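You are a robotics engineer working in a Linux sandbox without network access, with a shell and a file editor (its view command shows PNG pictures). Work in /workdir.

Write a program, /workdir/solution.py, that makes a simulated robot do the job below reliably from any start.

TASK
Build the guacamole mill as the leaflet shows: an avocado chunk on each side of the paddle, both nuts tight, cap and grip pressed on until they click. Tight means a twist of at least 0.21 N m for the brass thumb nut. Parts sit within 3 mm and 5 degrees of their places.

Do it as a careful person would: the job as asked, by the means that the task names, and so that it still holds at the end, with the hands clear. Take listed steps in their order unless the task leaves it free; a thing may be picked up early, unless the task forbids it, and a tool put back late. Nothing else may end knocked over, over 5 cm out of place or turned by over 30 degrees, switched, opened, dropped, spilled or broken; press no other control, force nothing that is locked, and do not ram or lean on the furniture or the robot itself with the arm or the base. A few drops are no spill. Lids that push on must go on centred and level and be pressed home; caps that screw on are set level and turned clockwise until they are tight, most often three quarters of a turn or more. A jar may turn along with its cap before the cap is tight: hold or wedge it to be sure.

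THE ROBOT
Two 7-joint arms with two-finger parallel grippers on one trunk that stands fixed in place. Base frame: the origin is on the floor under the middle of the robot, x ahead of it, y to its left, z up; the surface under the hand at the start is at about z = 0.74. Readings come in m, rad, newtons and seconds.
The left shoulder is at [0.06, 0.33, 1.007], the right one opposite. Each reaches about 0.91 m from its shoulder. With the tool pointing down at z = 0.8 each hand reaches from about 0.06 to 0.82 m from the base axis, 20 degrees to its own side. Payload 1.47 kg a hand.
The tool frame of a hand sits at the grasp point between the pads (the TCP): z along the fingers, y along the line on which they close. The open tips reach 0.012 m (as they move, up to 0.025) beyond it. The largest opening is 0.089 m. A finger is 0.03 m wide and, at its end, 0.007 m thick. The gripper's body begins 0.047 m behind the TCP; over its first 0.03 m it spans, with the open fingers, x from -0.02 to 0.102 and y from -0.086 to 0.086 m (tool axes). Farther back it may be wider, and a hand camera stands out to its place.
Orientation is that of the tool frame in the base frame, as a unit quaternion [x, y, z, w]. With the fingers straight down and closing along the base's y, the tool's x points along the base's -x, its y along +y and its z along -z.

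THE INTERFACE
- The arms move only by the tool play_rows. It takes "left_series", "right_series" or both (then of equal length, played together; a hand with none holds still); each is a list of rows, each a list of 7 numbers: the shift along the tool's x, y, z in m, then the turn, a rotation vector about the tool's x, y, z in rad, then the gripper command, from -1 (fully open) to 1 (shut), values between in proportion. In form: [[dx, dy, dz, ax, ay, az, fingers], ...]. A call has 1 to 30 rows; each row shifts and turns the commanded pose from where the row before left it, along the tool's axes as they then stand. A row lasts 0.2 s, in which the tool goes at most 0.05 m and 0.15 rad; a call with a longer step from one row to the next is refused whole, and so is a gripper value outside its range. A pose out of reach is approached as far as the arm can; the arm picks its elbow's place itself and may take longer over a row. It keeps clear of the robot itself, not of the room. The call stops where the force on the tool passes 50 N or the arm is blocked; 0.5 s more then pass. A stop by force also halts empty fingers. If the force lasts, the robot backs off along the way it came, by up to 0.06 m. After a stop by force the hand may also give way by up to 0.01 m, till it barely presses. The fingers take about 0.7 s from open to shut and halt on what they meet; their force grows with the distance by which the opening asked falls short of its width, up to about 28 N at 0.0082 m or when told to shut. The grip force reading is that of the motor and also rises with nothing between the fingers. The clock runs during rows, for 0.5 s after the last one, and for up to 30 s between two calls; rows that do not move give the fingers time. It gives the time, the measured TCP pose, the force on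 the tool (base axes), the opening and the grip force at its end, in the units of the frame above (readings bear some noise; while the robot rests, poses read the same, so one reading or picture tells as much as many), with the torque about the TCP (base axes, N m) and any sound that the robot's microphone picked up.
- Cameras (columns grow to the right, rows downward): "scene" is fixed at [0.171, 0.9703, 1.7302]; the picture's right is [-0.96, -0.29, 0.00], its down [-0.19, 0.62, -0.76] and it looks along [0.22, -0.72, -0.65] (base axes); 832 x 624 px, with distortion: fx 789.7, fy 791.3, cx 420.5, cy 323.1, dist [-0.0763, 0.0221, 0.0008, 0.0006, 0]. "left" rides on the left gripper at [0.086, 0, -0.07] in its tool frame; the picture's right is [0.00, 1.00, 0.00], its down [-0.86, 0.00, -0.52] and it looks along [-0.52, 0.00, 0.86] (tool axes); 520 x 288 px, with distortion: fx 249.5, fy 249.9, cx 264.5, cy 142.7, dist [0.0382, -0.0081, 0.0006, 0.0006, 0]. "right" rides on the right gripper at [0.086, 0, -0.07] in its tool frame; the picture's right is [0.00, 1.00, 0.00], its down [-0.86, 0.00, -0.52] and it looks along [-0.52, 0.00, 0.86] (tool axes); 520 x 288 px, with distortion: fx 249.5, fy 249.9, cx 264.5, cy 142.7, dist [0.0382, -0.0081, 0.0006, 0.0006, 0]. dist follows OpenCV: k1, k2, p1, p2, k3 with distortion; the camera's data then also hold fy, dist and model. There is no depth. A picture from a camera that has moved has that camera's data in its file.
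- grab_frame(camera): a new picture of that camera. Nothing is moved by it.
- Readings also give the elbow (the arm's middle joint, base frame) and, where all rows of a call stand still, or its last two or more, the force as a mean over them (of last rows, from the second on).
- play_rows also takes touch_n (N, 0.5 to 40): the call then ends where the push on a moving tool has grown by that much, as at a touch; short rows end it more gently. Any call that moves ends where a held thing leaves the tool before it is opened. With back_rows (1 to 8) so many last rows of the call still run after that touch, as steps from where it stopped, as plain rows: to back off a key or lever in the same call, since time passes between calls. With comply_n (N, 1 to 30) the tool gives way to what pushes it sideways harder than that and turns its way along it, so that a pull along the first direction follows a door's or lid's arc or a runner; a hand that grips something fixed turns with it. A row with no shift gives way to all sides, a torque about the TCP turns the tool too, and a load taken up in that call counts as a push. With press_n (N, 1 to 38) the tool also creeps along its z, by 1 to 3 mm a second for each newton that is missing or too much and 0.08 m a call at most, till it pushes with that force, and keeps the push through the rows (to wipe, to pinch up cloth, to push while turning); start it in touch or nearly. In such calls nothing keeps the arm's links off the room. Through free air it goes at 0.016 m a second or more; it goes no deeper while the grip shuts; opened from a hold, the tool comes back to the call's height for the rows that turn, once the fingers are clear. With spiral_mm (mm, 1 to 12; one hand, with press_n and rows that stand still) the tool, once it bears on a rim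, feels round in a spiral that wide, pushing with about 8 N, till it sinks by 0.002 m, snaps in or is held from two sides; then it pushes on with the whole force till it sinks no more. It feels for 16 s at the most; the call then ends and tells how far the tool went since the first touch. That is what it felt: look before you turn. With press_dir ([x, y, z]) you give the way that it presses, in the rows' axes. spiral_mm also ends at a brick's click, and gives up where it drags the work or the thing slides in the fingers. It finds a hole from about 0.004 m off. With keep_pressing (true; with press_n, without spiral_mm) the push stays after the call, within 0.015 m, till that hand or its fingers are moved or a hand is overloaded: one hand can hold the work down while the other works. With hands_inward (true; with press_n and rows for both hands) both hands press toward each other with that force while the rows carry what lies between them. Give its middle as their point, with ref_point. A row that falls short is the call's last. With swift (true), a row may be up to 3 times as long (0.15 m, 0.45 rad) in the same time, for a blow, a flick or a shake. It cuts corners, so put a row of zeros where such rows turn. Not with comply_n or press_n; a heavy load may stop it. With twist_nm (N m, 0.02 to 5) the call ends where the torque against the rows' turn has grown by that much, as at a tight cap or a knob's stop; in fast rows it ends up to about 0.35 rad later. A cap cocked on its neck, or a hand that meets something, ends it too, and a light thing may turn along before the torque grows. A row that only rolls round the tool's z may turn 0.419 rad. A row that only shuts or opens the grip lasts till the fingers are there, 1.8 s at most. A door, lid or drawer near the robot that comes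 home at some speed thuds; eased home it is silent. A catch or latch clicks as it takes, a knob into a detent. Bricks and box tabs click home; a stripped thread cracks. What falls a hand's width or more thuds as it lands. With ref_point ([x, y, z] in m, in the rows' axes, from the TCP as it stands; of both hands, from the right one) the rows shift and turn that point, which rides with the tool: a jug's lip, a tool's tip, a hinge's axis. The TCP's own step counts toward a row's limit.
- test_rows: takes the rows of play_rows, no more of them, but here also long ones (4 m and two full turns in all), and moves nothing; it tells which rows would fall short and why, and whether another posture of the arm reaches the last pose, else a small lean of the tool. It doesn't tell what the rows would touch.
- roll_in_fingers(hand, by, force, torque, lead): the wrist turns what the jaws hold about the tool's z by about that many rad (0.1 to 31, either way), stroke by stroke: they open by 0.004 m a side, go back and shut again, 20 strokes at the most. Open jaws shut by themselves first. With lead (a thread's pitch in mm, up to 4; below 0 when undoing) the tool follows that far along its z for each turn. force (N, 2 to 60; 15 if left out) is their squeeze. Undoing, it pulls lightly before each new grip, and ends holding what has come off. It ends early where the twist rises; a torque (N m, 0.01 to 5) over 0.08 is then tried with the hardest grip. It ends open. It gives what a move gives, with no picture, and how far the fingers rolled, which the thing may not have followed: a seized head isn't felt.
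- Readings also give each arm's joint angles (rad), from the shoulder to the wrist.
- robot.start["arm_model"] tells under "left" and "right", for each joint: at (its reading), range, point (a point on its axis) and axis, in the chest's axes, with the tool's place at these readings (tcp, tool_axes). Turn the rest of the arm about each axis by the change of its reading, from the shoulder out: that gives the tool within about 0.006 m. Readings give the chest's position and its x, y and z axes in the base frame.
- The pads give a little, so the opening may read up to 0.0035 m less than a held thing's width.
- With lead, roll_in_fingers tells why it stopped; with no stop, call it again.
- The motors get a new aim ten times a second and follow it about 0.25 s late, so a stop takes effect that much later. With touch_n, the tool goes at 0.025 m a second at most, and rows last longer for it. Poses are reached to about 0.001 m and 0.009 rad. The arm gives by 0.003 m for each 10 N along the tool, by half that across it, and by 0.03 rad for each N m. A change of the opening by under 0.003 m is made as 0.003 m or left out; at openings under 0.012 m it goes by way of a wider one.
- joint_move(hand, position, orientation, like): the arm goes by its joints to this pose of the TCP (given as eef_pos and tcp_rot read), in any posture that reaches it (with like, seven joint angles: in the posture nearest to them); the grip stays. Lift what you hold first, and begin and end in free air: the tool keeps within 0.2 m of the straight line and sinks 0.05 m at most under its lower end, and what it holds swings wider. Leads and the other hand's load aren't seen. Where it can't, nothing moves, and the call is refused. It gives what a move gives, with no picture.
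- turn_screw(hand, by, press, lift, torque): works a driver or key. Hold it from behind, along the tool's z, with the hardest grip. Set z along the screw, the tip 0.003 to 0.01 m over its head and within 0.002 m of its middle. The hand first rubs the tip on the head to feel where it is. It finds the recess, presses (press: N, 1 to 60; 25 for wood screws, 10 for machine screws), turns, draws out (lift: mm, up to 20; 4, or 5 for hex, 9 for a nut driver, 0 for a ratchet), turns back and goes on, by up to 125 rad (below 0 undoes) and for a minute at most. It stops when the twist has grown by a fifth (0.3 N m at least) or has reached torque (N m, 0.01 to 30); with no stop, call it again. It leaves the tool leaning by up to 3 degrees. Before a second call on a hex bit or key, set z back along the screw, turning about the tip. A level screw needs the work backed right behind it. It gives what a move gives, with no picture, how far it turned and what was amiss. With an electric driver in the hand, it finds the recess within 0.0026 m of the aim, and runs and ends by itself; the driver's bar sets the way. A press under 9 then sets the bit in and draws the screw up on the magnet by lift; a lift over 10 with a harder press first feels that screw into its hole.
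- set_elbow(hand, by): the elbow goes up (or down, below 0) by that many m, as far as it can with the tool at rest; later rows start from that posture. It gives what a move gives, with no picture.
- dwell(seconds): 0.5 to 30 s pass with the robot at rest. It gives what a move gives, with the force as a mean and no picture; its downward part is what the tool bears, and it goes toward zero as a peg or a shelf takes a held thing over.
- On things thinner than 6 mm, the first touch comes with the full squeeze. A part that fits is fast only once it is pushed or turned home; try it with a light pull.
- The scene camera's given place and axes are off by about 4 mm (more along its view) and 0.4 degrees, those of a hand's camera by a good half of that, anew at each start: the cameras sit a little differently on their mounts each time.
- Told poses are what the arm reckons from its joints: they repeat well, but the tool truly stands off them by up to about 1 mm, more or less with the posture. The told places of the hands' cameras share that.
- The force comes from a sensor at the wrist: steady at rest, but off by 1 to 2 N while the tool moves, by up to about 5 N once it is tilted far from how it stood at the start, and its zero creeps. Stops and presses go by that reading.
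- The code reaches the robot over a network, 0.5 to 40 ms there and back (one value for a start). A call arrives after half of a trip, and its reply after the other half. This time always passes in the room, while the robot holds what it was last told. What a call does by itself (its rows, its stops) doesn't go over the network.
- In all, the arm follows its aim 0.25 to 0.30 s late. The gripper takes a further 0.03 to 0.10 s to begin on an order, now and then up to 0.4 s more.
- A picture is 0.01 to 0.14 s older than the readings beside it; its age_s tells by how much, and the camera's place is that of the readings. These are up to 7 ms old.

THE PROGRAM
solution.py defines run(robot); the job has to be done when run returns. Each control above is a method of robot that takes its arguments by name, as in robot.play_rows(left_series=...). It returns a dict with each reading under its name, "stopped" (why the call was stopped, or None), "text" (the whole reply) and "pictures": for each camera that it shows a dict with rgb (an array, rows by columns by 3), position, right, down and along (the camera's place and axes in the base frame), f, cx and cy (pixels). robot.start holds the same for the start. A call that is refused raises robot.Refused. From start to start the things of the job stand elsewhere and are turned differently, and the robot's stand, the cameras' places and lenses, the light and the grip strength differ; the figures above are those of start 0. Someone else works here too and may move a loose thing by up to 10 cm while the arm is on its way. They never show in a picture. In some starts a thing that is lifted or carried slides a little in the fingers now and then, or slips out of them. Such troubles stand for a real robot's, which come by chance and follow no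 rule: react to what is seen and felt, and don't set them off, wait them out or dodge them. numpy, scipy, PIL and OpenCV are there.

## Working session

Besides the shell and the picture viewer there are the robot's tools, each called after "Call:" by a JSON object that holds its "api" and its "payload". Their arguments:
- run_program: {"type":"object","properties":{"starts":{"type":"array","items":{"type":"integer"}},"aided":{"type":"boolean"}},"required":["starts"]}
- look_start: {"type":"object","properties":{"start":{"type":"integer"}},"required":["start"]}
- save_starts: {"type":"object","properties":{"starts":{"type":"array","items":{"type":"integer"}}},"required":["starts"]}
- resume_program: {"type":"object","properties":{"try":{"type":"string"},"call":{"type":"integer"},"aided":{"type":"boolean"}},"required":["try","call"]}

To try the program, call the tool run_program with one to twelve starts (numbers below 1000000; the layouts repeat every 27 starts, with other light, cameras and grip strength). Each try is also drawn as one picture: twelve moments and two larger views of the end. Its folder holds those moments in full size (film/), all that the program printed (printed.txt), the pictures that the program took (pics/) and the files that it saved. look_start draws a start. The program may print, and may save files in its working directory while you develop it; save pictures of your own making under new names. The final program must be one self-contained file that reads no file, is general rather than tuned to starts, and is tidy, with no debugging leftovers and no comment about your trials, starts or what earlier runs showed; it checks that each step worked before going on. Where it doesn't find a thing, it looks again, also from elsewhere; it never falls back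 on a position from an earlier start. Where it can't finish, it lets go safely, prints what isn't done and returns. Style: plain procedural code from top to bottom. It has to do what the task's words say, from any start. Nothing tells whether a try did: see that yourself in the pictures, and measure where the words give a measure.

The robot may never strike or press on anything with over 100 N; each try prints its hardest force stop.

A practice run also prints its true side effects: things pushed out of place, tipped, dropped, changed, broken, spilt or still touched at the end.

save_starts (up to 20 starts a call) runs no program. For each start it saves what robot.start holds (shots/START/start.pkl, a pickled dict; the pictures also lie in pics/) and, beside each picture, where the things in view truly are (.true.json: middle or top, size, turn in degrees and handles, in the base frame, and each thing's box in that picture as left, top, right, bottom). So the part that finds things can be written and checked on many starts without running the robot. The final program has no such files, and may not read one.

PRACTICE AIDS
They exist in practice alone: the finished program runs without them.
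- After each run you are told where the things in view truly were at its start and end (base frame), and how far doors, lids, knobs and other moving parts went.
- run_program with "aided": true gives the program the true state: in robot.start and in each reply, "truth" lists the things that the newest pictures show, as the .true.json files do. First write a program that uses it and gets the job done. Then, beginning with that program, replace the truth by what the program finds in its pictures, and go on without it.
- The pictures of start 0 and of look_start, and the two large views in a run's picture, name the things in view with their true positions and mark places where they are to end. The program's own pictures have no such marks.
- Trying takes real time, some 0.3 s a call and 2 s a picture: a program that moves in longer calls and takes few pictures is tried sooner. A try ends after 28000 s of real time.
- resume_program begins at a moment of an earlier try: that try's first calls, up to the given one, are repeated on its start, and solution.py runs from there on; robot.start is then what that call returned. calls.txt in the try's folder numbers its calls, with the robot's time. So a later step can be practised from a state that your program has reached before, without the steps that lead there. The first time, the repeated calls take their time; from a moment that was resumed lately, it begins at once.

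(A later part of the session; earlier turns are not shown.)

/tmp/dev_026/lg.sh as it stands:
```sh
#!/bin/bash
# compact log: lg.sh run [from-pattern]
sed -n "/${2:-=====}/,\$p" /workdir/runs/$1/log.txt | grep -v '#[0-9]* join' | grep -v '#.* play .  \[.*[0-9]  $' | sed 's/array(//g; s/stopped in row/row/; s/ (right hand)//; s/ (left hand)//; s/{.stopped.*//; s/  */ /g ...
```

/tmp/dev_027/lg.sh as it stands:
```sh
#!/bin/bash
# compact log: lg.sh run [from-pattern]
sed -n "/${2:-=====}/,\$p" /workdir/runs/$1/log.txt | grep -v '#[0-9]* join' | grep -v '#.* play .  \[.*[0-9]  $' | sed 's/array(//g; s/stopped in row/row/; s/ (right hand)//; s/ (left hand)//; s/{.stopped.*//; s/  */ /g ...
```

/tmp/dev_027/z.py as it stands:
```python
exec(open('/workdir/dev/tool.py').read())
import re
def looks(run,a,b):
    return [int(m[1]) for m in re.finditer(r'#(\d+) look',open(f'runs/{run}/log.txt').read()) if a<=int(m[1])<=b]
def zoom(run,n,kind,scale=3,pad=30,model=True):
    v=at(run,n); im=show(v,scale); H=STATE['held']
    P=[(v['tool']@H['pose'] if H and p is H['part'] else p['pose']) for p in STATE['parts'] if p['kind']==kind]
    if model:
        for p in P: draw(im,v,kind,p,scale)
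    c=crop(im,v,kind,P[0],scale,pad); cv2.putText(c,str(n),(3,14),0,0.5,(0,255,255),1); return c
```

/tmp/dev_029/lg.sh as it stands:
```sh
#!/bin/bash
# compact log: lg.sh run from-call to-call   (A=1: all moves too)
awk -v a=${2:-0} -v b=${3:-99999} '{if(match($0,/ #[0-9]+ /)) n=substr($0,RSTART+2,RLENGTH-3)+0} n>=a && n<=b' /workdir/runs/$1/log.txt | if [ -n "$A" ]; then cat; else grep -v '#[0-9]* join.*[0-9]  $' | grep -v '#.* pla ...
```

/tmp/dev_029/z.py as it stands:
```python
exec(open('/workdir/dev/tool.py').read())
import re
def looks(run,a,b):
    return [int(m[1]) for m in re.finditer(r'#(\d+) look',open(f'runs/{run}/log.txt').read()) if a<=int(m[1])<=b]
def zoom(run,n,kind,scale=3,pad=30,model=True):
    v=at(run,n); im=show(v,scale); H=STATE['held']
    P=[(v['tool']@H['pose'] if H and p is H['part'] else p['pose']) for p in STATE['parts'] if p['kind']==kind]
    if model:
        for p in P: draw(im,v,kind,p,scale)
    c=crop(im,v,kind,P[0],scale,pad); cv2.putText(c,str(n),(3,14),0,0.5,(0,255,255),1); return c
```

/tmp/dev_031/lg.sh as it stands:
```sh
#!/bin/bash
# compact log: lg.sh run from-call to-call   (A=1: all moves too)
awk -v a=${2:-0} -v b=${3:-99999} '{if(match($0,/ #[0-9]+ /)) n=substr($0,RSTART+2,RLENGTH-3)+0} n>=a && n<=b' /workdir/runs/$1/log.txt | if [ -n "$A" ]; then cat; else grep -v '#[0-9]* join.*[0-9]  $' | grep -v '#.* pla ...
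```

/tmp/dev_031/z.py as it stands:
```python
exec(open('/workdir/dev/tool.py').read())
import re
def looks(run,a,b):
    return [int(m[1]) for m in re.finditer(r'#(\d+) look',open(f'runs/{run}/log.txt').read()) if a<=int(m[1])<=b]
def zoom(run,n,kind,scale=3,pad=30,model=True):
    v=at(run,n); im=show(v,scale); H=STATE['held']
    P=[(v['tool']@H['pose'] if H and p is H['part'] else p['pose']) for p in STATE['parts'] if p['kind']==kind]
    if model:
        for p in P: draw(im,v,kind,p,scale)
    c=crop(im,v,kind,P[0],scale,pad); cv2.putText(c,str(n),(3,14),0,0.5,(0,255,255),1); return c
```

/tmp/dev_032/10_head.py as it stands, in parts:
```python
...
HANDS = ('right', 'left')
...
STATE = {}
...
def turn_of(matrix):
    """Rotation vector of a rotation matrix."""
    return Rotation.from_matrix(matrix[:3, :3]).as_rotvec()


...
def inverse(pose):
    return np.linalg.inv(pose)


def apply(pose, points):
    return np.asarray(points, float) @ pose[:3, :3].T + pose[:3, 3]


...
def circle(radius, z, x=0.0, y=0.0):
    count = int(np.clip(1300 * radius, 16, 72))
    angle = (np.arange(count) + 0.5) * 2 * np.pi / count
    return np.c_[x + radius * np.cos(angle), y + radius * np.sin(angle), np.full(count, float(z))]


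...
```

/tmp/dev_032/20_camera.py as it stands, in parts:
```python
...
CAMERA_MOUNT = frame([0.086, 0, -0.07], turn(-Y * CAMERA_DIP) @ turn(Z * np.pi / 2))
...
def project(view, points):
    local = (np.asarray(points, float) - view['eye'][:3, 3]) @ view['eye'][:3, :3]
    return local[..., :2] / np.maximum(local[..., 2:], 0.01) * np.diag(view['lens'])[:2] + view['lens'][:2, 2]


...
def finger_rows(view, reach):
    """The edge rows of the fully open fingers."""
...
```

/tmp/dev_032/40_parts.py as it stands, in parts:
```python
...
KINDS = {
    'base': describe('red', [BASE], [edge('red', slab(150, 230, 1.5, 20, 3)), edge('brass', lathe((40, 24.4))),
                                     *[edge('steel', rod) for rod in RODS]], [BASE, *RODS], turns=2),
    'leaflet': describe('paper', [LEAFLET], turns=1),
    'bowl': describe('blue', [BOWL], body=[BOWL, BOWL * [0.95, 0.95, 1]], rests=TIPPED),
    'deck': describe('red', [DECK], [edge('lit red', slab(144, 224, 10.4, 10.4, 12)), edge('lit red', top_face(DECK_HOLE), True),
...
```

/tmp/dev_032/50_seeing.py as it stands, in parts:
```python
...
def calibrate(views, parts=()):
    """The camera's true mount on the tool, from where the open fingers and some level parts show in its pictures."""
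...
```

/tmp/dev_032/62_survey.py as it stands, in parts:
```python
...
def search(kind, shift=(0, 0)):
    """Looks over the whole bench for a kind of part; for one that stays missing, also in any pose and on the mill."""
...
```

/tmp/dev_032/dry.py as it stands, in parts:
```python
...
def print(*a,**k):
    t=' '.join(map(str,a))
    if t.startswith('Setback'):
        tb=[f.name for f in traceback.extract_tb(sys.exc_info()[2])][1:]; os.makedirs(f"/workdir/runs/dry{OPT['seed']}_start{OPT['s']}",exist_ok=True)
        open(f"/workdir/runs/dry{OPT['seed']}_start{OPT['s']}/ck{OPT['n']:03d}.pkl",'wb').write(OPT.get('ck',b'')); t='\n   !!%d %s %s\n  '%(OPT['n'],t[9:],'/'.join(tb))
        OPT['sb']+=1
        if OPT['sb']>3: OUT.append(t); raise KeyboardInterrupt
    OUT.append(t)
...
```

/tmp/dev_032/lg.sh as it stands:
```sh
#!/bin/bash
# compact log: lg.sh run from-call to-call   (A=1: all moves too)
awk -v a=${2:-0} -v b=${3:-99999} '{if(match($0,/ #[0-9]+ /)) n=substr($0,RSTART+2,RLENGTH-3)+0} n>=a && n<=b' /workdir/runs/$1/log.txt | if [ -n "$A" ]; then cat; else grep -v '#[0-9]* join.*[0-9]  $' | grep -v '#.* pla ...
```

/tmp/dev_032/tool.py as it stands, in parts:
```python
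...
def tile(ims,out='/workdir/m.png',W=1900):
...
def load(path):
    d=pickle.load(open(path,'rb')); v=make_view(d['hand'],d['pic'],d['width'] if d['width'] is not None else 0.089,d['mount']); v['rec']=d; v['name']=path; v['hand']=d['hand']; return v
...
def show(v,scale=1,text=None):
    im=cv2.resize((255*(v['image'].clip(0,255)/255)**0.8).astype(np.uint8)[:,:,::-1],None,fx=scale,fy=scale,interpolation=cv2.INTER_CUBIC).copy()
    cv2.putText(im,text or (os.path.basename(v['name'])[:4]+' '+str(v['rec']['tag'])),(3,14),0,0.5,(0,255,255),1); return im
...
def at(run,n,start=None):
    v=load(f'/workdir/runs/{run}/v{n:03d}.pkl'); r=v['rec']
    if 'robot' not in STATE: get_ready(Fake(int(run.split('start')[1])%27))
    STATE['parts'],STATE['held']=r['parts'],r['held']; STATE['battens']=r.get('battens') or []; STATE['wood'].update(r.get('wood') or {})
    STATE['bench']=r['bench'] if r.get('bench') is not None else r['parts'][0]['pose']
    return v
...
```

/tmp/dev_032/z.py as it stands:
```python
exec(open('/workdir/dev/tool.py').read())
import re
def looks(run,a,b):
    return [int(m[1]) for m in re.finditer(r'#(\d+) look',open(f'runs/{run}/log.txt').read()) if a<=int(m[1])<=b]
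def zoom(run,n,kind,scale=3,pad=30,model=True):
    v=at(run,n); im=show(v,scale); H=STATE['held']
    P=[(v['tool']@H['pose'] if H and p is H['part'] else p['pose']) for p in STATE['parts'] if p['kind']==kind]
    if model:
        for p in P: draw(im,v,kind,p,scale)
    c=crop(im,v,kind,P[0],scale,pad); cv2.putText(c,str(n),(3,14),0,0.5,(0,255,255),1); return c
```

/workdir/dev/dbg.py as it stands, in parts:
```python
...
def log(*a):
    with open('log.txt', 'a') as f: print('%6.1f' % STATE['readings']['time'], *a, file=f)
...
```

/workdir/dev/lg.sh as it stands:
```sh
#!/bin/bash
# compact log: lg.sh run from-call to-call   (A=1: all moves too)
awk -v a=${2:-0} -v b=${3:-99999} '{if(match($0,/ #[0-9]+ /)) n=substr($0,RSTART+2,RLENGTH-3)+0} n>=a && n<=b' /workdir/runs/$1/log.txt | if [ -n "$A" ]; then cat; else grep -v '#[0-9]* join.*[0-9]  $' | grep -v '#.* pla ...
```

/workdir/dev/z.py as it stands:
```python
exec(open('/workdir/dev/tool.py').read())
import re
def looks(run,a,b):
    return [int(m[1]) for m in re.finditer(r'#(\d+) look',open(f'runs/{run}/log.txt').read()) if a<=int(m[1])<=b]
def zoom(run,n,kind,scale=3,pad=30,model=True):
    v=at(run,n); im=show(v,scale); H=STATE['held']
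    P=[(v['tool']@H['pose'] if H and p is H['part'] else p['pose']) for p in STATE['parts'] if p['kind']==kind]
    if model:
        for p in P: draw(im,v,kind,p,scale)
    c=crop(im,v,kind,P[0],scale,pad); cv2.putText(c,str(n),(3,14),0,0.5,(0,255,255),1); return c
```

View /workdir/m.png

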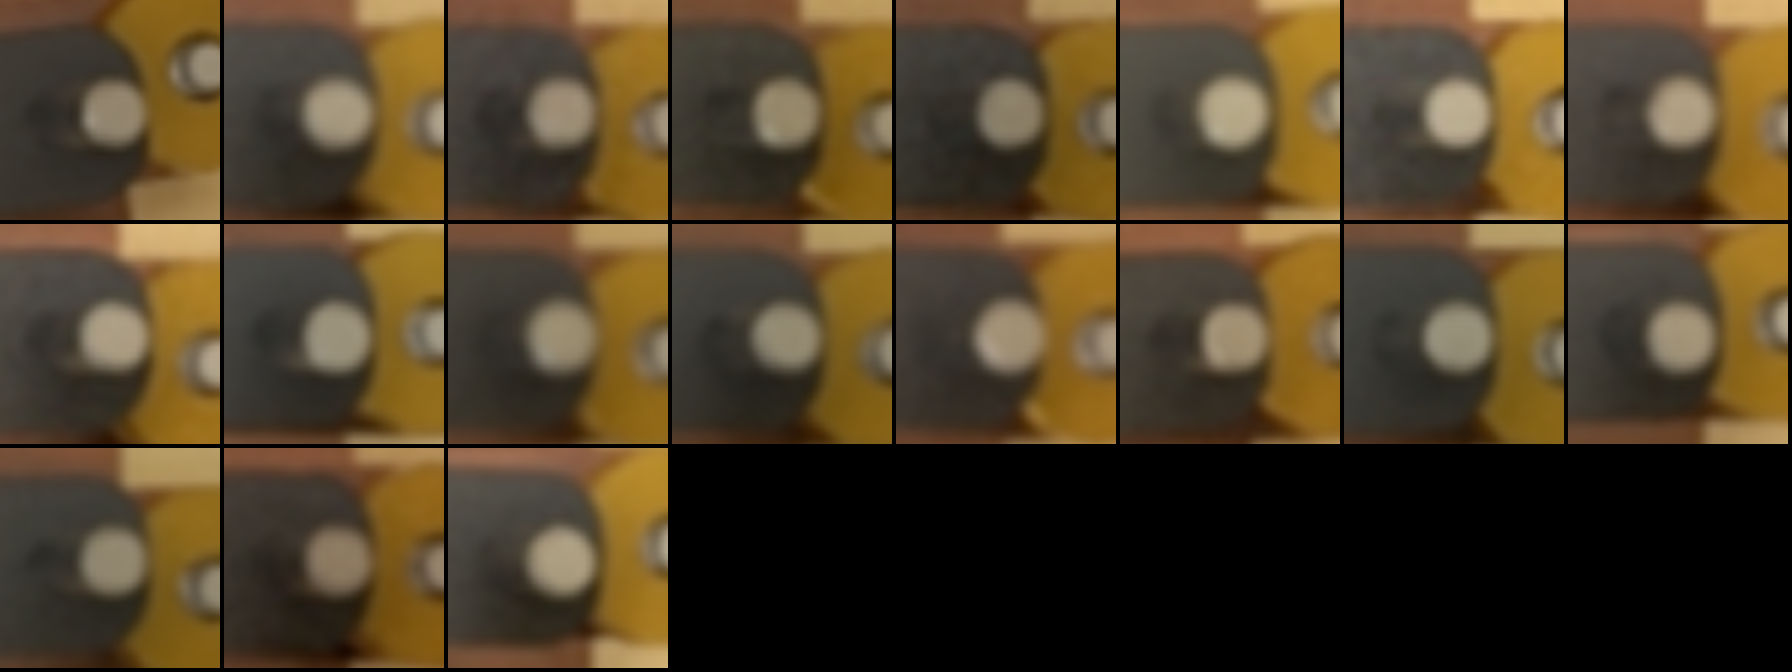

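```bash
cd /workdir; grep -n "=====" runs/032_start305/log.txt | cut -c1-70 | tail -24 | tr '\n' ';'; echo; W=175 dev/lg.sh 032_start305 330 600 | grep -v route | grep -v "measure \(deck\|bridge\)" | grep -v "touch_n': 8" | head -150
```

```text
111: 124.5 ===== long spacer checkpoint 61 real 91873;159: 175.6 ===== long spacer checkpoint 92 real 91966;169: 185.6 ===== bowl checkpoint 96 real 91976;214: 237.2 ===== bowl checkpoint 127 real 92066;223: 244.6 ===== deck checkpoint 131 real 92076;280: 333.9 ===== deck checkpoint 173 real 92223;347: 442.5 ===== deck checkpoint 220 real 92392;396: 526.9 ===== deck checkpoint 252 real 92510;450: 591.4 ===== deck checkpoint 288 real 92597;458: 599.4 ===== hopper checkpoint 292 real 92606;500: 642.9 ===== hopper checkpoint 320 real 92675;509: 649.9 ===== sieve checkpoint 324 real 92683;552: 708.6 ===== sieve checkpoint 353 real 92774;561: 716.1 ===== paddle checkpoint 357 real 92782;611: 768.8 ===== paddle checkpoint 389 real 92859;620: 772.4 ===== chunk checkpoint 393 real 92864;682: 858.2 ===== chunk checkpoint 438 real 93014;745: 942.9 ===== chunk checkpoint 480 real 93138;755: 950.5 ===== chunk checkpoint 484 real 93148;829:1050.3 ===== chunk checkpoint 535 real 93325;904:1158.2 ===== chunk checkpoint 586 real 93497;981:1264.0 ===== chunk checkpoint 639 real 93668;1068:1382.0 ===== chunk checkpoint 697 real 93888;1146:1492.0 ===== chunk checkpoint 751 real 94063;
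 676.7 hover sieve 0.88 [ 0. -0.0004 -0.0002] 0
 679.6 #336 play l {'touch_n': 4} [0.4153 0.1549 0.8015] F [0.1, -0.1, 0.4] T [0.02, 0.04, -0.01] w 0.0441 0.0 
 681.6 #337 play l {'touch_n': 4} [0.4154 0.1547 0.7815] F [-0.1, -0.1, 0.3] T [0.02, 0.01, -0.01] w 0.0441 0.1 
 682.5 in hand 0.72 [ 0.0003 -0. 0.0001] [0.1 0.1 0. ] [0.5]
 696.2 in hand 0.75 [ 0.0003 -0. 0.0003] [0. 0.7 0. ] [ 0.62 0.4 0.3 -0.02 0.54]
 699.6 line [-0.0006 -0.0005 0.022 ] [ 0.2769 0.2386 -0.1018]
 700.5 line [0.0006 0.0007 0.0203] [-0.0333 -0.5119 0.3978]
 701.6 line [-0.0004 -0.0004 0.0177] [ 0.2769 0.2386 -0.1018]
 705.1 #350 play l {'touch_n': 4} [ 0.5681 -0.0543 0.8762] F [0.0, 0.0, 0.7] T [0.0, -0.02, 0.0] w 0.0212 27.7 row 15: TOUCH 
 705.1 height 0.0 [ 0.0002 -0. ] True
 708.6 ===== sieve checkpoint 353
 716.1 measure sieve 0.36 [ 0.5665 -0.0543 0.8469] [-0.0004 -0.0008 0. ] -29.2
 716.1 off sieve 0.0009 0.0
 716.1 ===== paddle checkpoint 357
 723.0 close look paddle [(0.74, [ 0.4823, -0.3945, 0.7657]), 0)]
 723.0 way round paddle [ 0.4823 -0.3945 0.7657] 0 [0. 0. 1.] 180 None
 723.0 plan right 0.46 0.032 tool lean 0
 732.4 measure sieve 0.36 [ 0.5687 -0.0519 0.8472] [0.0012 0.0009 0. ] -29.2
 738.3 hover paddle 0.93 [ 0.0003 0.0002 -0. ] 0
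 741.3 #372 play r {'touch_n': 4} [ 0.4828 -0.3942 0.8713] F [0.6, -0.4, -0.3] T [0.04, 0.11, 0.03] w 0.0325 0.1 
 743.3 #373 play r {'touch_n': 4} [ 0.4832 -0.3944 0.8514] F [0.4, 0.0, 0.0] T [-0.02, 0.06, 0.02] w 0.0325 0.1 
 744.2 in hand 0.9 [-0.0002 -0.0011 0.0009] [-0.6 0. -0.1] [0.64]
 756.6 in hand 0.76 [ 0.0002 -0.0003 0. ] [-0.2 -0.2 -0.1] [0.53 0.41 0.4 0.42 0.49]
 760.0 line [-0.0005 -0. 0.0232] [ 0.0435 0.1463 -0.1672]
 761.0 line [ 0.0001 -0.001 0.0208] [-0.1829 -0.1964 0.2932]
 761.8 line [-0.0009 0.0011 0.0192] [0.1579 0.1502 0.2911]
 765.4 #386 play r {'touch_n': 4} [ 0.5693 -0.0513 0.9494] F [0.2, 0.0, 0.7] T [-0.03, 0.04, 0.03] w 0.0099 27.9 row 15: TOUCH 
 765.4 height -0.0012 [-0.0001 0.0008] True
 768.8 ===== paddle checkpoint 389
 772.4 measure paddle 0.95 [ 0.5687 -0.052 0.8509] [-0.0002 -0.0003 -0. ] 0.9
 772.4 off paddle 0.0006 0.0
 772.4 ===== chunk checkpoint 393
 776.9 close look chunk [(0.83, [ 0.4759, -0.2493, 0.7666]), 0), (0.8, [ 0.404 , -0.2491, 0.7665]), 0)]
 776.9 way round chunk [ 0.404 -0.2491 0.7665] 0 [0.0002 0.0005 1. ] 2 None
 776.9 plan right 5.92 0.064 tool lean 13
 795.9 hover chunk 0.94 [ 0.0004 0.0002 -0.0004] 0
 798.8 #405 play r {'touch_n': 4} [ 0.4016 -0.2491 0.8101] F [0.1, -1.0, 0.3] T [0.12, 0.01, 0.0] w 0.0635 0.0 
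 800.8 #406 play r {'touch_n': 4} [ 0.4017 -0.2485 0.7895] F [0.3, -0.6, 0.2] T [0.07, 0.03, 0.01] w 0.0635 0.1 
 803.6 in hand 0.39 [-0.0003 -0.0007 0.001 ] [-0.4 0.1 0.4] [0.1]
 817.0 in hand 0.75 [ 0.0005 -0.0014 -0.0001] [-0.2 -4.1 0.4] [ 0.28 0.23 -0.07 -0.06 0.34]
 828.8 in hand 0.75 [ 0. -0. -0.0004] [-0. -0.3 0.1] [ 0.53 0.46 0.46 -0.06 0.46]
 832.2 line [-0.0001 0. 0.0102] [ 0.1978 -0.0796 -0.1103]
 833.2 #425 play r [ 0.5452 -0.05 0.9111] F [-0.3, 0.1, 2.6] T [-0.05, 0.06, 0.03] w 0.0409 3.2 row 2: the held thing left the tool 
 833.2 SETBACK the right hand was row 2: the held thing left the tool; the commanded pose is now the measured one 
 835.8 #428 play r {'touch_n': 6} [ 0.5449 -0.0507 0.9481] F [0.0, 0.2, -0.4] T [-0.05, 0.0, 0.02] w 0.0409 2.7 
 835.8 in hand 0.74 [ 0.0001 -0.0003 0.0043] [-0.1 -2. -0. ] [ 0.4 0.33 -0.03 -0.06 0.41]
 854.6 #435 play r {'touch_n': 2.5} [ 0.3989 -0.2486 0.7877] F [0.4, -0.5, 0.2] T [0.07, 0.04, 0.02] w 0.0409 2.5 row 8: TOUCH 
 854.6 height 0.0023 [0.001 0.0022] True
 858.2 ===== chunk checkpoint 438
 870.5 close look chunk [(1.0, [ 0.4053, -0.2466, 0.7662]), 0), (0.79, [ 0.4724, -0.248 , 0.7665]), 0)]
 883.5 close look chunk [(0.9, [ 0.4034, -0.2481, 0.7666]), 0), (0.79, [ 0.4733, -0.2484, 0.7662]), 0)]
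 883.5 to beat 0.53
 883.5 askew []
 883.5 way round chunk [ 0.4733 -0.2484 0.7662] 0 [-0.0002 -0.0001 1. ] -1 None
 883.5 plan right 7.42 0.064 tool lean 13
 899.3 measure paddle 0.88 [ 0.5686 -0.0513 0.8512] [ 0.0002 0.0002 -0. ] 0.5
 912.4 hover chunk 0.9 [ 0.0013 -0.0001 0.0004] 0
 915.4 #460 play r {'touch_n': 4} [ 0.4712 -0.2483 0.8082] F [0.5, -0.7, 0.2] T [0.08, 0.08, 0.01] w 0.0635 0.1 
 917.3 #461 play r {'touch_n': 4} [ 0.4706 -0.2488 0.7882] F [0.5, -1.1, 0.3] T [0.15, 0.08, -0.01] w 0.0635 0.1 
 920.2 in hand 0.13 [-0. -0.0001 -0.0002] [-0.1 0. 0.1] [0.06]
 932.6 in hand 0.67 [-0.0002 -0.0017 0.0011] [-0.5 -2.9 0.9] [ 0.3 0.2 -0.08 -0.08 0.37]
 936.4 line [ 0.0002 -0. 0.0086] [ 0.1607 -0.3746 -0.3941]
 937.1 line [-0.0004 0.0005 0.0077] [-0.0143 0.0858 0.1949]
 938.0 line [ 0.0002 -0.0005 0.0047] [-0.0143 0.0858 0.1949]
 939.4 #477 play r {'touch_n': 2.5} [ 0.5904 -0.0526 0.8955] F [0.5, -0.6, -0.2] T [0.07, 0.08, 0.0] w 0.0409 2.9 
 939.4 height 0.0003 [ 0.0003 -0.0004] False
 942.9 ===== chunk checkpoint 480
 950.5 measure paddle 0.87 [ 0.5687 -0.0517 0.8514] [-0. -0.0001 -0. ] 0.5
 950.5 measure chunk 0.47 [ 0.5969 -0.0527 0.8514] [ 0.0004 -0.0012 0. ] -0.1
 950.5 off chunk 0.0016 0.7
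 950.5 ===== chunk checkpoint 484
 955.4 close look chunk [(0.78, [ 0.4036, -0.2487, 0.7665]), 0)]
 968.7 close look chunk [(0.82, [ 0.4041, -0.2479, 0.7665]), 0)]
 968.7 to beat 0.68
 968.7 askew []
 968.7 way round chunk [ 0.4041 -0.2479 0.7665] 0 [0.0001 0.0001 1. ] -1 None
 968.7 plan right 7.86 0.064 tool lean 13
 987.5 hover chunk 0.94 [ 0.0002 0.0001 -0.0001] 0
 990.5 #501 play r {'touch_n': 4} [ 0.4007 -0.2479 0.808 ] F [0.2, -0.9, 0.2] T [0.13, 0.04, -0.01] w 0.0635 0.1 
 992.4 #502 play r {'touch_n': 4} [ 0.3999 -0.2483 0.7885] F [0.6, -0.9, -0.5] T [0.11, 0.1, 0.0] w 0.0635 0.0 
 995.5 in hand 0.35 [-0.0002 0.0002 0.0006] [-0. -0.1 0.1] [0.12]
1010.1 in hand 0.67 [-0.0041 -0.0007 0.0022] [-0.1 6.3 0.4] [ 0.27 0.18 -0.08 -0.08 0.37]
1018.9 in hand 0.73 [-0. 0. 0.0001] [ 0.3 -0.3 -0. ] [ 0.46 0.36 -0.04 -0.07 0.38]
1022.2 line [-0.0001 0.0003 0.0108] [-0.0115 0.0918 0.0969]
1023.7 #519 play r [ 0.5456 -0.0511 0.9092] F [-0.2, 0.1, 0.2] T [-0.01, 0.01, 0.02] w 0.0409 3.0 row 2: the held thing left the tool 
1023.7 SETBACK the right hand was row 2: the held thing left the tool; the commanded pose is now the measured one 
1026.1 #522 play r {'touch_n': 6} [ 0.5458 -0.0512 0.9445] F [0.5, 0.4, -0.2] T [-0.07, 0.09, -0.01] w 0.0409 2.4 
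1026.1 in hand 0.5 [ 0.0018 -0.0012 0.0038] [-0.1 -1.5 1. ] [ 0.08 -0.01 -0.05 -0.08 0.2 ]
1045.3 #529 play r {'touch_n': 2.5} [ 0.4008 -0.2492 0.7877] F [0.2, -1.1, -0.1] T [0.16, 0.04, -0.03] w 0.0409 2.6 row 7: TOUCH 
1045.3 height 0.0046 [ 0.0009 -0. ] True
1046.6 #530 play r {'touch_n': 2.5} [ 0.4009 -0.2492 0.7867] F [0.3, -1.0, -0.6] T [0.13, 0.07, -0.02] w 0.0409 3.0 row 4: TOUCH 
1046.6 height 0.0036 [ 0.001 -0. ] True
1046.6 SETBACK the chunk does not go into its place 
1050.3 ===== chunk checkpoint 535
1056.2 close look chunk [(0.79, [ 0.4054, -0.2493, 0.7665]), 0)]
1069.6 close look chunk [(0.83, [ 0.4057, -0.2485, 0.7665]), 0)]
1069.6 to beat 0.7
1069.6 askew []
1069.6 way round chunk [ 0.4057 -0.2485 0.7665] 0 [0.0002 0.0003 1. ] -5 None
1069.6 plan right 9.54 0.064 tool lean 11
1084.4 measure paddle 0.87 [ 0.569 -0.0518 0.8517] [-0. -0.0001 -0. ] 0.8
1097.5 hover chunk 0.95 [ 0.0003 0.0001 -0.0001] 0
1100.5 #556 play r {'touch_n': 4} [ 0.4048 -0.2479 0.8099] F [0.4, -0.8, 0.2] T [0.12, 0.06, 0.0] w 0.0635 0.1 
1102.4 #557 play r {'touch_n': 4} [ 0.4046 -0.2479 0.7895] F [-0.3, -0.4, -0.2] T [0.06, -0.02, 0.01] w 0.0635 0.1 
1105.5 in hand 0.48 [-0.0002 0.0001 0.0003] [-0. -0. 0.1] [0.25]
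1120.2 in hand 0.73 [-0.0044 -0.0004 0.0029] [-0. 6.3 0.3] [ 0.29 0.19 0.2 -0.08 0.39]
1128.9 in hand 0.79 [-0.0001 -0.0001 0.0001] [ 0.2 0. -0.1] [ 0.58 0.49 0. -0.08 0.44]
1132.0 SETBACK the right hand was row 10: the held thing left the tool; the commanded pose is now the measured one 
1134.6 #575 play r {'touch_n': 6} [ 0.5426 -0.0509 0.9452] F [0.2, 0.3, -0.8] T [-0.04, 0.03, 0.0] w 0.0409 3.0 
1134.6 in hand 0.46 [-0. -0.0002 0.0047] [-0. -3.9 0.2] [ 0.04 0.01 -0.03 -0.08 0.23]
1153.2 #582 play r {'touch_n': 2.5} [ 0.4015 -0.248 0.7869] F [0.2, -0.9, -0.6] T [0.13, 0.07, -0.01] w 0.0409 2.6 row 7: TOUCH 
1153.2 height 0.0047 [-0.0001 0.0006] True
1154.5 #583 play r {'touch_n': 2.5} [ 0.4019 -0.2479 0.7856] F [0.2, -1.0, -0.7] T [0.14, 0.07, -0.01] w 0.0409 2.4 row 4: TOUCH 
1154.5 height 0.0034 [0.0003 0.0007] True
1158.2 ===== chunk checkpoint 586
1164.1 close look chunk [(0.81, [ 0.403 , -0.2472, 0.7665]), 0)]
1177.4 close look chunk [(0.86, [ 0.4032, -0.247 , 0.7666]), 0)]
1177.4 to beat 0.75
1177.4 way round chunk [ 0.4032 -0.247 0.7666] 0 [0.0003 0.0008 1. ] -6 None
1177.4 plan right 12.13 0.064 tool lean 11
1188.6 measure paddle 0.88 [ 0.5691 -0.0519 0.852 ] [-0. -0.0001 -0. ] 0.7
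```

```bash
cd /workdir; cat > /tmp/a.py <<'E'
exec(open('/workdir/dev/z.py').read())
run='032_start305'; ims=[]
for n in looks(run,405,430)+looks(run,500,524)+looks(run,460,478):
    v=at(run,n); H=STATE['held']
    if not H: continue
    p=v['tool']@H['pose']; T=[t for t in v['rec']['truth'] if 'chunk' in t['name']]; c=apply(p,KINDS['chunk']['middle']); t=min(T,key=lambda t:np.linalg.norm(c-t['centre']))
    print(n,v['hand'],'model before fit',c,np.degrees(turn_of(p)).round(1),'true',t['centre'],t['tilt'],t['yaw'],'tool',v['tool'][:3,3],[ (t['centre'],t['tilt'],t['yaw']) for t in v['rec']['truth'] if 'paddle' in t['name']])
    if v['hand']=='right': ims.append(zoom(run,n,'chunk',2.2,60))
tile(ims)
E
python3 /tmp/a.py
```

```text
410 right model before fit [ 0.4041 -0.249   0.7662] [-0.3 -0.1 -0.2] true [0.402, -0.249, 0.766] 0 -90.0 tool [ 0.4014 -0.2489  0.7897] [([0.567, -0.053, 0.914], 0, -89.0)]
418 right model before fit [ 0.5957 -0.0516  0.9229] [ 0.1 -0.1  1.1] true [0.593, -0.052, 0.922] 0 -89.0 tool [ 0.5928 -0.0521  0.9455] [([0.567, -0.053, 0.914], 0, -89.0)]
422 right model before fit [ 0.5401 -0.0534  0.9234] [  -0.3   -0.5 -179.3] true [0.543, -0.052, 0.923] 4 90.0 tool [ 0.5453 -0.0516  0.9458] [([0.567, -0.053, 0.914], 0, -89.0)]
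426 right model before fit [ 0.5404 -0.0522  0.8884] [   0.2    0.2 -178.8] true [0.541, -0.05, 0.892] 11 90.0 tool [ 0.5456 -0.0504  0.9112] [([0.564, -0.053, 0.914], 3, -89.0)]
427 left model before fit [0.2652 0.5667 1.1182] [ 4.  -8.3 46.4] true [0.541, -0.05, 0.892] 11 90.0 tool [0.2605 0.5591 1.1398] [([0.564, -0.053, 0.914], 3, -89.0)]
429 right model before fit [ 0.5402 -0.0525  0.925 ] [   0.2    0.3 -178.7] true [0.541, -0.051, 0.928] 11 90.0 tool [ 0.5455 -0.0508  0.9478] [([0.567, -0.053, 0.914], 0, -89.0)]
506 right model before fit [ 0.4043 -0.2486  0.7662] [ 0.1  0.  -1.5] true [0.402, -0.248, 0.766] 0 -92.0 tool [ 0.3999 -0.2486  0.7885] [([0.567, -0.053, 0.914], 0, -89.0)]
512 right model before fit [ 0.5414 -0.0519  0.9225] [  -0.1   -0.3 -179.6] true [0.543, -0.052, 0.922] 0 90.0 tool [ 0.546  -0.0521  0.9442] [([0.567, -0.053, 0.914], 0, -89.0)]
516 right model before fit [ 0.5398 -0.0515  0.9249] [  -0.2   -0.2 -179.4] true [0.544, -0.051, 0.923] 6 90.0 tool [ 0.5448 -0.0511  0.9451] [([0.567, -0.053, 0.914], 0, -89.0)]
520 right model before fit [ 0.5407 -0.0521  0.8892] [  -0.4   -0.1 -179.4] true [0.543, -0.052, 0.891] 18 90.0 tool [ 0.5459 -0.0515  0.9092] [([0.567, -0.054, 0.914], 1, -89.0)]
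521 left model before fit [0.2681 0.5676 1.1225] [  7.2 -18.   45.7] true [0.543, -0.052, 0.891] 18 90.0 tool [0.2605 0.5591 1.1398] [([0.567, -0.054, 0.914], 1, -89.0)]
523 right model before fit [ 0.5406 -0.0519  0.9245] [  -0.3   -0.  -179.4] true [0.543, -0.052, 0.926] 18 90.0 tool [ 0.5459 -0.0514  0.9445] [([0.567, -0.053, 0.914], 0, -89.0)]
465 right model before fit [ 0.4746 -0.2493  0.7665] [-0.2  0.  -0.5] true [0.472, -0.249, 0.766] 0 -91.0 tool [ 0.4707 -0.2492  0.7883] [([0.567, -0.053, 0.914], 0, -89.0)]
472 right model before fit [ 0.5965 -0.0511  0.9223] [ 0.1 -0.1  0.7] true [0.594, -0.051, 0.923] 0 -90.0 tool [ 0.5925 -0.0511  0.9444] [([0.567, -0.053, 0.914], 0, -89.0)]
```

View /workdir/m.png

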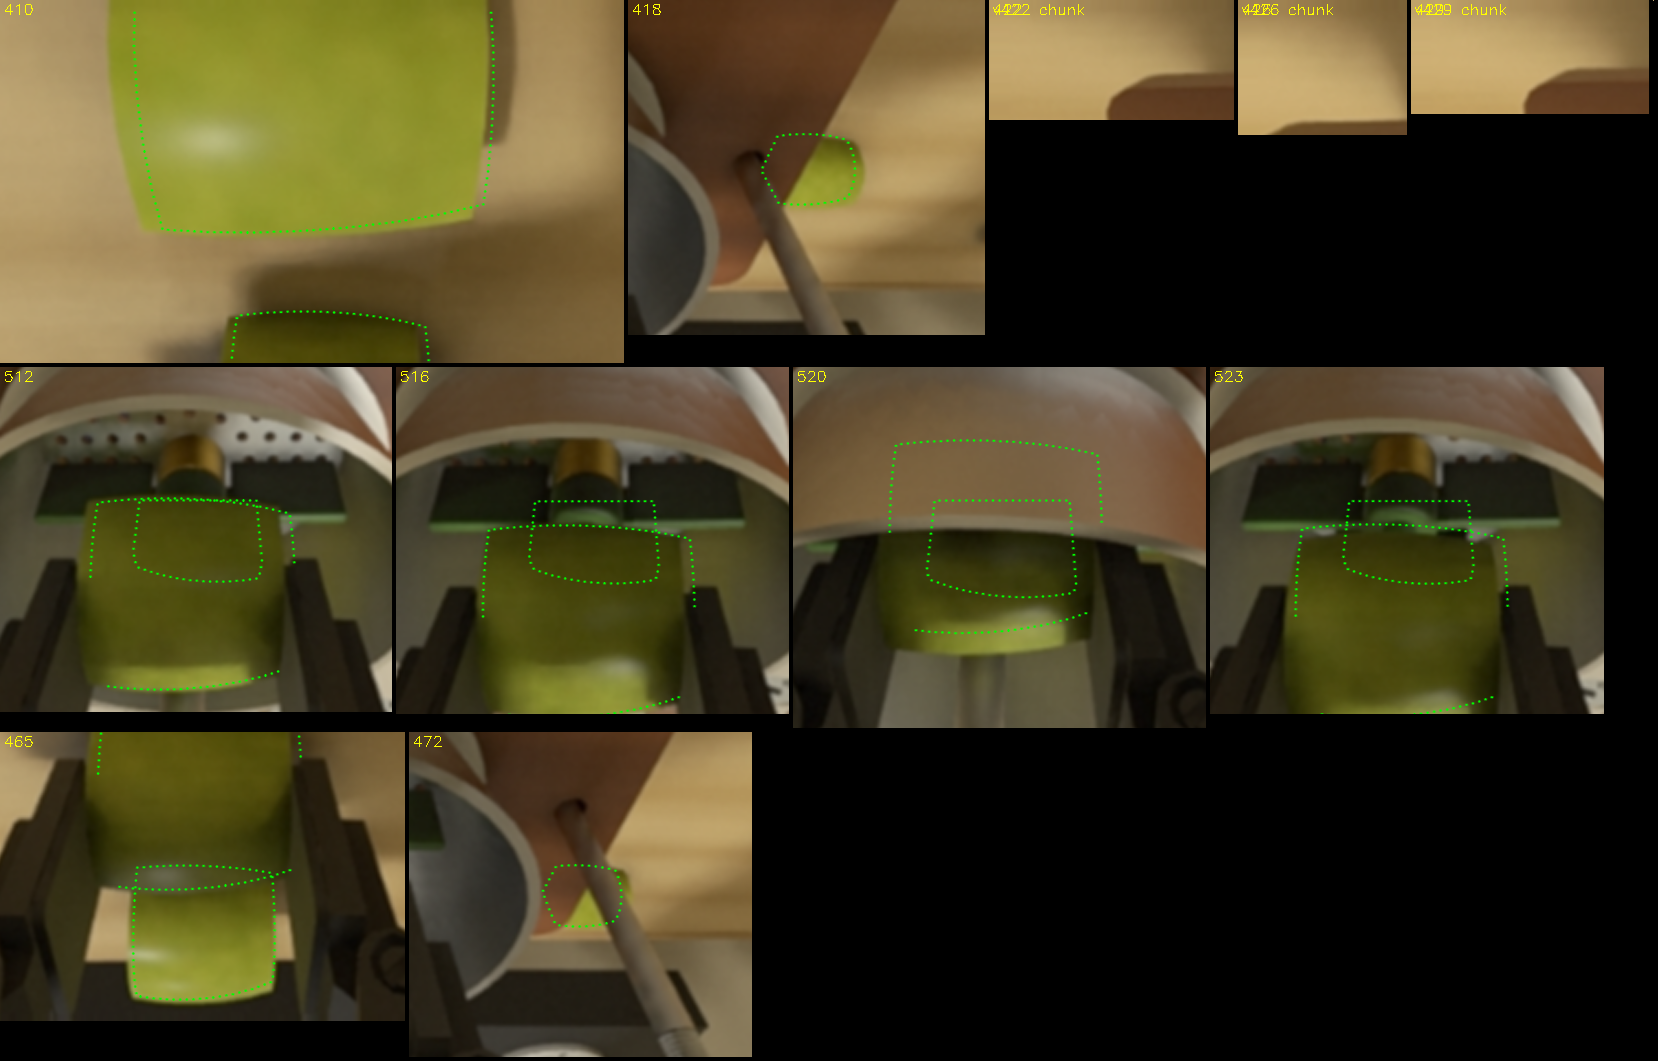

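```bash
cd /workdir; cat > /tmp/a.py <<'E'
exec(open('/workdir/dev/z.py').read())
import glob
for f in sorted(glob.glob('runs/03[12]_*/log.txt')):
    run=f.split('/')[1]; L=open(f).read().split('\n')
    n=int(re.search(r'checkpoint (\d+)',open(f).read())[1]); d=pickle.load(open(f'runs/{run}/ck{n:03d}.pkl','rb'))
    s=run
    for h in HANDS:
        e=inverse(CAMERA_MOUNT)@d['mount'][h]; s+=' | %s %s %s'%(h[0],(e[:3,3]*1000).round(1),np.degrees(turn_of(e)).round(2))
        lat=[];hand=None
        for l in L:
            m=re.search(r'#\d+ look (\w+)',l)
            if m: hand=m[1]
            m=re.search(r'in hand (\S+) \[\s*(\S+)\s+(\S+)\s+(\S+)\s*\] \[.*\] \[\S+\]$',l)
            if m and hand==h: lat.append(float(m[3])*1000)
        s+=' lat %.2f+-%.2f'%(np.median(lat),np.std(lat)) if lat else ''
    print(s)
E
python3 /tmp/a.py; grep "in hand" runs/032_start305/log.txt | head -24
```

```text
031_start271 | r [-0.7 -3.   0.4] [-0.1   0.06  0.01] lat -0.10+-0.31 | l [-0.   0.4  0.8] [-0.12  0.17  0.12] lat 0.40+-0.29
031_start272 | r [2.9 0.3 0.7] [-0.02 -0.08  0.15] lat 0.00+-0.28 | l [0.1 0.4 3.3] [ 0.16 -0.11 -0.27] lat 0.00+-0.35
031_start274 | r [-1.4 -2.2  3.2] [-0.09  0.01 -0.2 ] lat 0.00+-0.20 | l [-0.7  2.2 -1.3] [-0.04  0.    0.18] lat 0.10+-0.31
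031_start276 | r [ 0.6  1.6 -0.5] [-0.25  0.23  0.14] lat 0.00+-0.27 | l [-0.5 -1.3  3.3] [0.25 0.15 0.08] lat 0.40+-0.29
031_start277 | r [-0.6 -0.  -2.6] [-0.14 -0.05 -0.01] lat -0.05+-0.32 | l [ 2.4  0.8 -0.8] [-0.2   0.18  0.08] lat 0.00+-0.35
031_start278 | r [ 0.1  2.4 -3.8] [-0.16  0.06 -0.01] lat 0.05+-0.34 | l [ 1.8 -0.5  1.2] [-0.    0.24 -0.09] lat 0.20+-0.34
031_start279 | r [ 1.8  0.2 -0.5] [0.04 0.19 0.28] lat -0.10+-0.33 | l [ 0.3 -0.5 -1.4] [ 0.02  0.16 -0.25] lat 0.30+-0.29
031_start280 | r [-0.  -1.6 -2.7] [ 0.06  0.04 -0.03] lat 0.00+-0.23 | l [-0.9  0.   0.9] [ 0.08  0.05 -0.11] lat 0.80+-0.00
031_start283 | r [ 1.1  0.9 -2.5] [ 0.07 -0.07 -0.09] lat 0.00+-0.26 | l [ 0.6 -1.5 -0.9] [-0.23  0.14  0.04] lat 0.05+-0.23
031_start285 | r [ 1.2 -0.9  2. ] [-0.11  0.46  0.11] lat -0.10+-0.22 | l [ 1.8 -0.6 -5.6] [-0.21  0.06 -0.27] lat 0.00+-0.41
031_start286 | r [-0.9  2.5  2.4] [-0.32  0.1  -0.22] lat -0.10+-0.39 | l [ 0.7 -2.3 -4.4] [-0.04 -0.06 -0.17] lat 0.30+-0.17
031_start287 | r [ 1.1  0.7 -0.7] [-0.14 -0.03  0.13] lat 0.00+-0.18 | l [-1.  -0.4  1.7] [-0.08 -0.14  0.07] lat 0.30+-0.25
032_start289 | r [-1.4 -0.4  1.1] [-0.12  0.07 -0.13] lat 0.00+-0.28 | l [-1.   0.8 -1.3] [-0.16  0.3   0.04] lat 0.10+-0.37
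032_start290 | r [1.2 0.5 0.3] [ 0.23 -0.16 -0.08] lat 0.00+-0.26 | l [-0.7 -1.7  1.5] [-0.19 -0.05  0.03] lat 0.10+-0.31
032_start291 | r [0.3 1.5 1.2] [-0.13  0.19 -0.06] lat 0.00+-0.25 | l [ 1.2  1.  -0.7] [-0.18  0.24 -0.07] lat 0.30+-0.21
032_start292 | r [-2.1 -0.   3. ] [-0.31  0.13  0.14] lat 0.00+-0.29 | l [-1.7  0.   3.1] [-0.03  0.1  -0.25] lat 0.10+-0.33
032_start293 | r [-1.1  1.4 -2. ] [-0.03  0.12  0.16] lat 0.00+-0.17 | l [-1.5  1.  -4.4] [0.19 0.11 0.14] lat 0.40+-0.29
032_start294 | r [ 0.  -0.2  3.1] [-0.08  0.13  0.02] lat 0.00+-0.23 | l [ 3.2 -1.   1.6] [-0.25 -0.02  0.02] lat 0.60+-0.28
032_start295 | r [-2.7 -0.5  0.7] [ 0.08  0.04 -0.04] lat -0.10+-0.37 | l [-0.7 -1.9 -1.8] [0.25 0.22 0.05] lat 0.15+-0.34
032_start300 | r [-1.2  0.3 -1.6] [-0.01  0.13  0.02] lat -0.05+-0.22 | l [2.4 2.3 1. ] [-0.1   0.24  0.15] lat 0.30+-0.29
032_start302 | r [-1.2  0.9  4.7] [-0.12  0.56 -0.08] lat 0.10+-0.26 | l [-1.1  0.7  2.3] [ 0.21  0.09 -0.11] lat 0.20+-0.26
032_start305 | r [ 2.9 -1.5 -1.2] [-0.42  0.48  0.31] lat -0.15+-0.92 | l [-0.3 -0.3 -0.4] [-0.08 -0.12  0.15] lat 0.15+-0.31
032_start312 | r [1.5 1.1 1.3] [-0.08  0.35 -0.11] lat -0.05+-0.16 | l [0.4 1.1 0.7] [-0.21 -0.23  0.03] lat -0.30+-0.40
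032_start314 | r [ 2.1 -1.2 -4.8] [-0.15 -0.03  0.05] lat 0.00+-0.22 | l [-0.3  2.   1.1] [-0.16  0.22 -0.12] lat 0.40+-0.29
  83.1 in hand 0.2 [-0.0001 -0.0021  0.0005] [-1.3  0.1  0. ] [0.04]
  97.1 in hand 0.68 [-0.0001 -0.0006 -0.0111] [-0.2  0.   0. ] [0.2  0.26 0.25 0.32 0.31]
 145.5 in hand 0.67 [-0.     -0.0025  0.0002] [-1.2 -0.   0. ] [0.39]
 156.0 in hand 0.51 [-0.0017 -0.0002 -0.0007] [ 0.   1.3 -0. ] [0.34 0.26 0.25 0.17 0.3 ]
 208.9 in hand 0.4 [-0.0006 -0.0017  0.0016] [-1.4  0.4 -0.1] [0.23]
 225.3 in hand 0.52 [-0.0021  0.0006  0.0007] [ 0.8 -1.6 -1.1] [ 0.17  0.04 -0.06 -0.06  0.36]
 296.1 in hand 0.77 [ 0.      0.     -0.0003] [0.1 0.4 0.1] [0.56]
 308.3 in hand 0.24 [-0.     -0.     -0.0001] [-0.   0.1 -0.1] [ 0.18  0.11  0.06 -0.05  0.11]
 308.3 in hand 0.26 [ 0. -0. -0.] [-0.   0.1 -0. ] [ 0.2   0.12  0.09 -0.    0.12]
 402.4 in hand 0.78 [-0.      0.0001 -0.0001] [-0.   0.2  0.1] [0.6]
 414.3 in hand 0.24 [-0.     -0.     -0.0001] [-0.   0.1 -0. ] [ 0.2   0.11  0.09 -0.01  0.1 ]
 414.3 in hand 0.28 [-0. -0. -0.] [-0.  0. -0.] [ 0.22  0.15  0.1  -0.    0.14]
 508.2 in hand 0.78 [-0.0004  0.0002  0.0007] [-0.   0.5 -0.2] [0.6]
 517.3 in hand 0.55 [-0.0002 -0.0001  0.0006] [-0.   0.4 -0. ] [0.36 0.28 0.28 0.15 0.22]
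 563.9 in hand 0.8 [ 0.0002  0.0009 -0.0011] [-0.1 -0.2 -0.3] [0.71]
 572.9 in hand 0.74 [-0.0002 -0.     -0.    ] [ 0.2 -0.1 -0.2] [ 0.68  0.6   0.33 -0.08  0.6 ]
 614.1 in hand 0.72 [-0.0008  0.0002 -0.0008] [-0.1 -0.1 -0.7] [0.62]
 629.7 in hand 0.74 [-0.0001  0.0006 -0.0003] [ 0.5  0.1 -0. ] [0.61 0.51 0.42 0.03 0.54]
 682.5 in hand 0.72 [ 0.0003 -0.      0.0001] [0.1 0.1 0. ] [0.5]
 696.2 in hand 0.75 [ 0.0003 -0.      0.0003] [0.  0.7 0. ] [ 0.62  0.4   0.3  -0.02  0.54]
 744.2 in hand 0.9 [-0.0002 -0.0011  0.0009] [-0.6  0.  -0.1] [0.64]
 756.6 in hand 0.76 [ 0.0002 -0.0003  0.    ] [-0.2 -0.2 -0.1] [0.53 0.41 0.4  0.42 0.49]
 803.6 in hand 0.39 [-0.0003 -0.0007  0.001 ] [-0.4  0.1  0.4] [0.1]
 817.0 in hand 0.75 [ 0.0005 -0.0014 -0.0001] [-0.2 -4.1  0.4] [ 0.28  0.23 -0.07 -0.06  0.34]
```

```bash
cd /workdir; cat > /tmp/a.py <<'E'
exec(open('/workdir/dev/z.py').read())
run='032_start305'; n0=int(re.search(r'checkpoint (\d+)',open(f'runs/{run}/log.txt').read())[1])
d=pickle.load(open(f'runs/{run}/ck{n0:03d}.pkl','rb'))
V=[at(run,n) for n in looks(run,0,n0)]; V=[v for v in V if v['hand']=='right']
def pr(t,m): e=inverse(CAMERA_MOUNT)@m; print(t,(e[:3,3]*1000).round(1),np.degrees(turn_of(e)).round(2))
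pr('start',V[0]['rec']['mount']); pr('final',d['mount']['right'])
for v in V: pr('one %.4f'%v['opening'],calibrate([v]))
pr('all',calibrate(V))
ims=[]
for v in V[:4]:
    v['eye']=v['tool']@d['mount']['right']; s=3.4; im=show(v,s); rows=finger_rows(v,3)
    for r,p in zip(rows,project(v,rows[:,:3])): cv2.circle(im,tuple(np.int32((p+.5)*s)),1,(0,255,0) if r[7]>0.2 else (0,0,255),-1)
    ims.append(np.hstack([im[int(150*s):,:int(135*s)],im[int(150*s):,int(385*s):]]))
tile(ims)
E
python3 /tmp/a.py
```

```text
Traceback (most recent call last):
  File "/tmp/a.py", line 4, in <module>
    V=[at(run,n) for n in looks(run,0,n0)]; V=[v for v in V if v['hand']=='right']
       ~~^^^^^^^
  File "<string>", line 117, in at
IndexError: list index out of range
```

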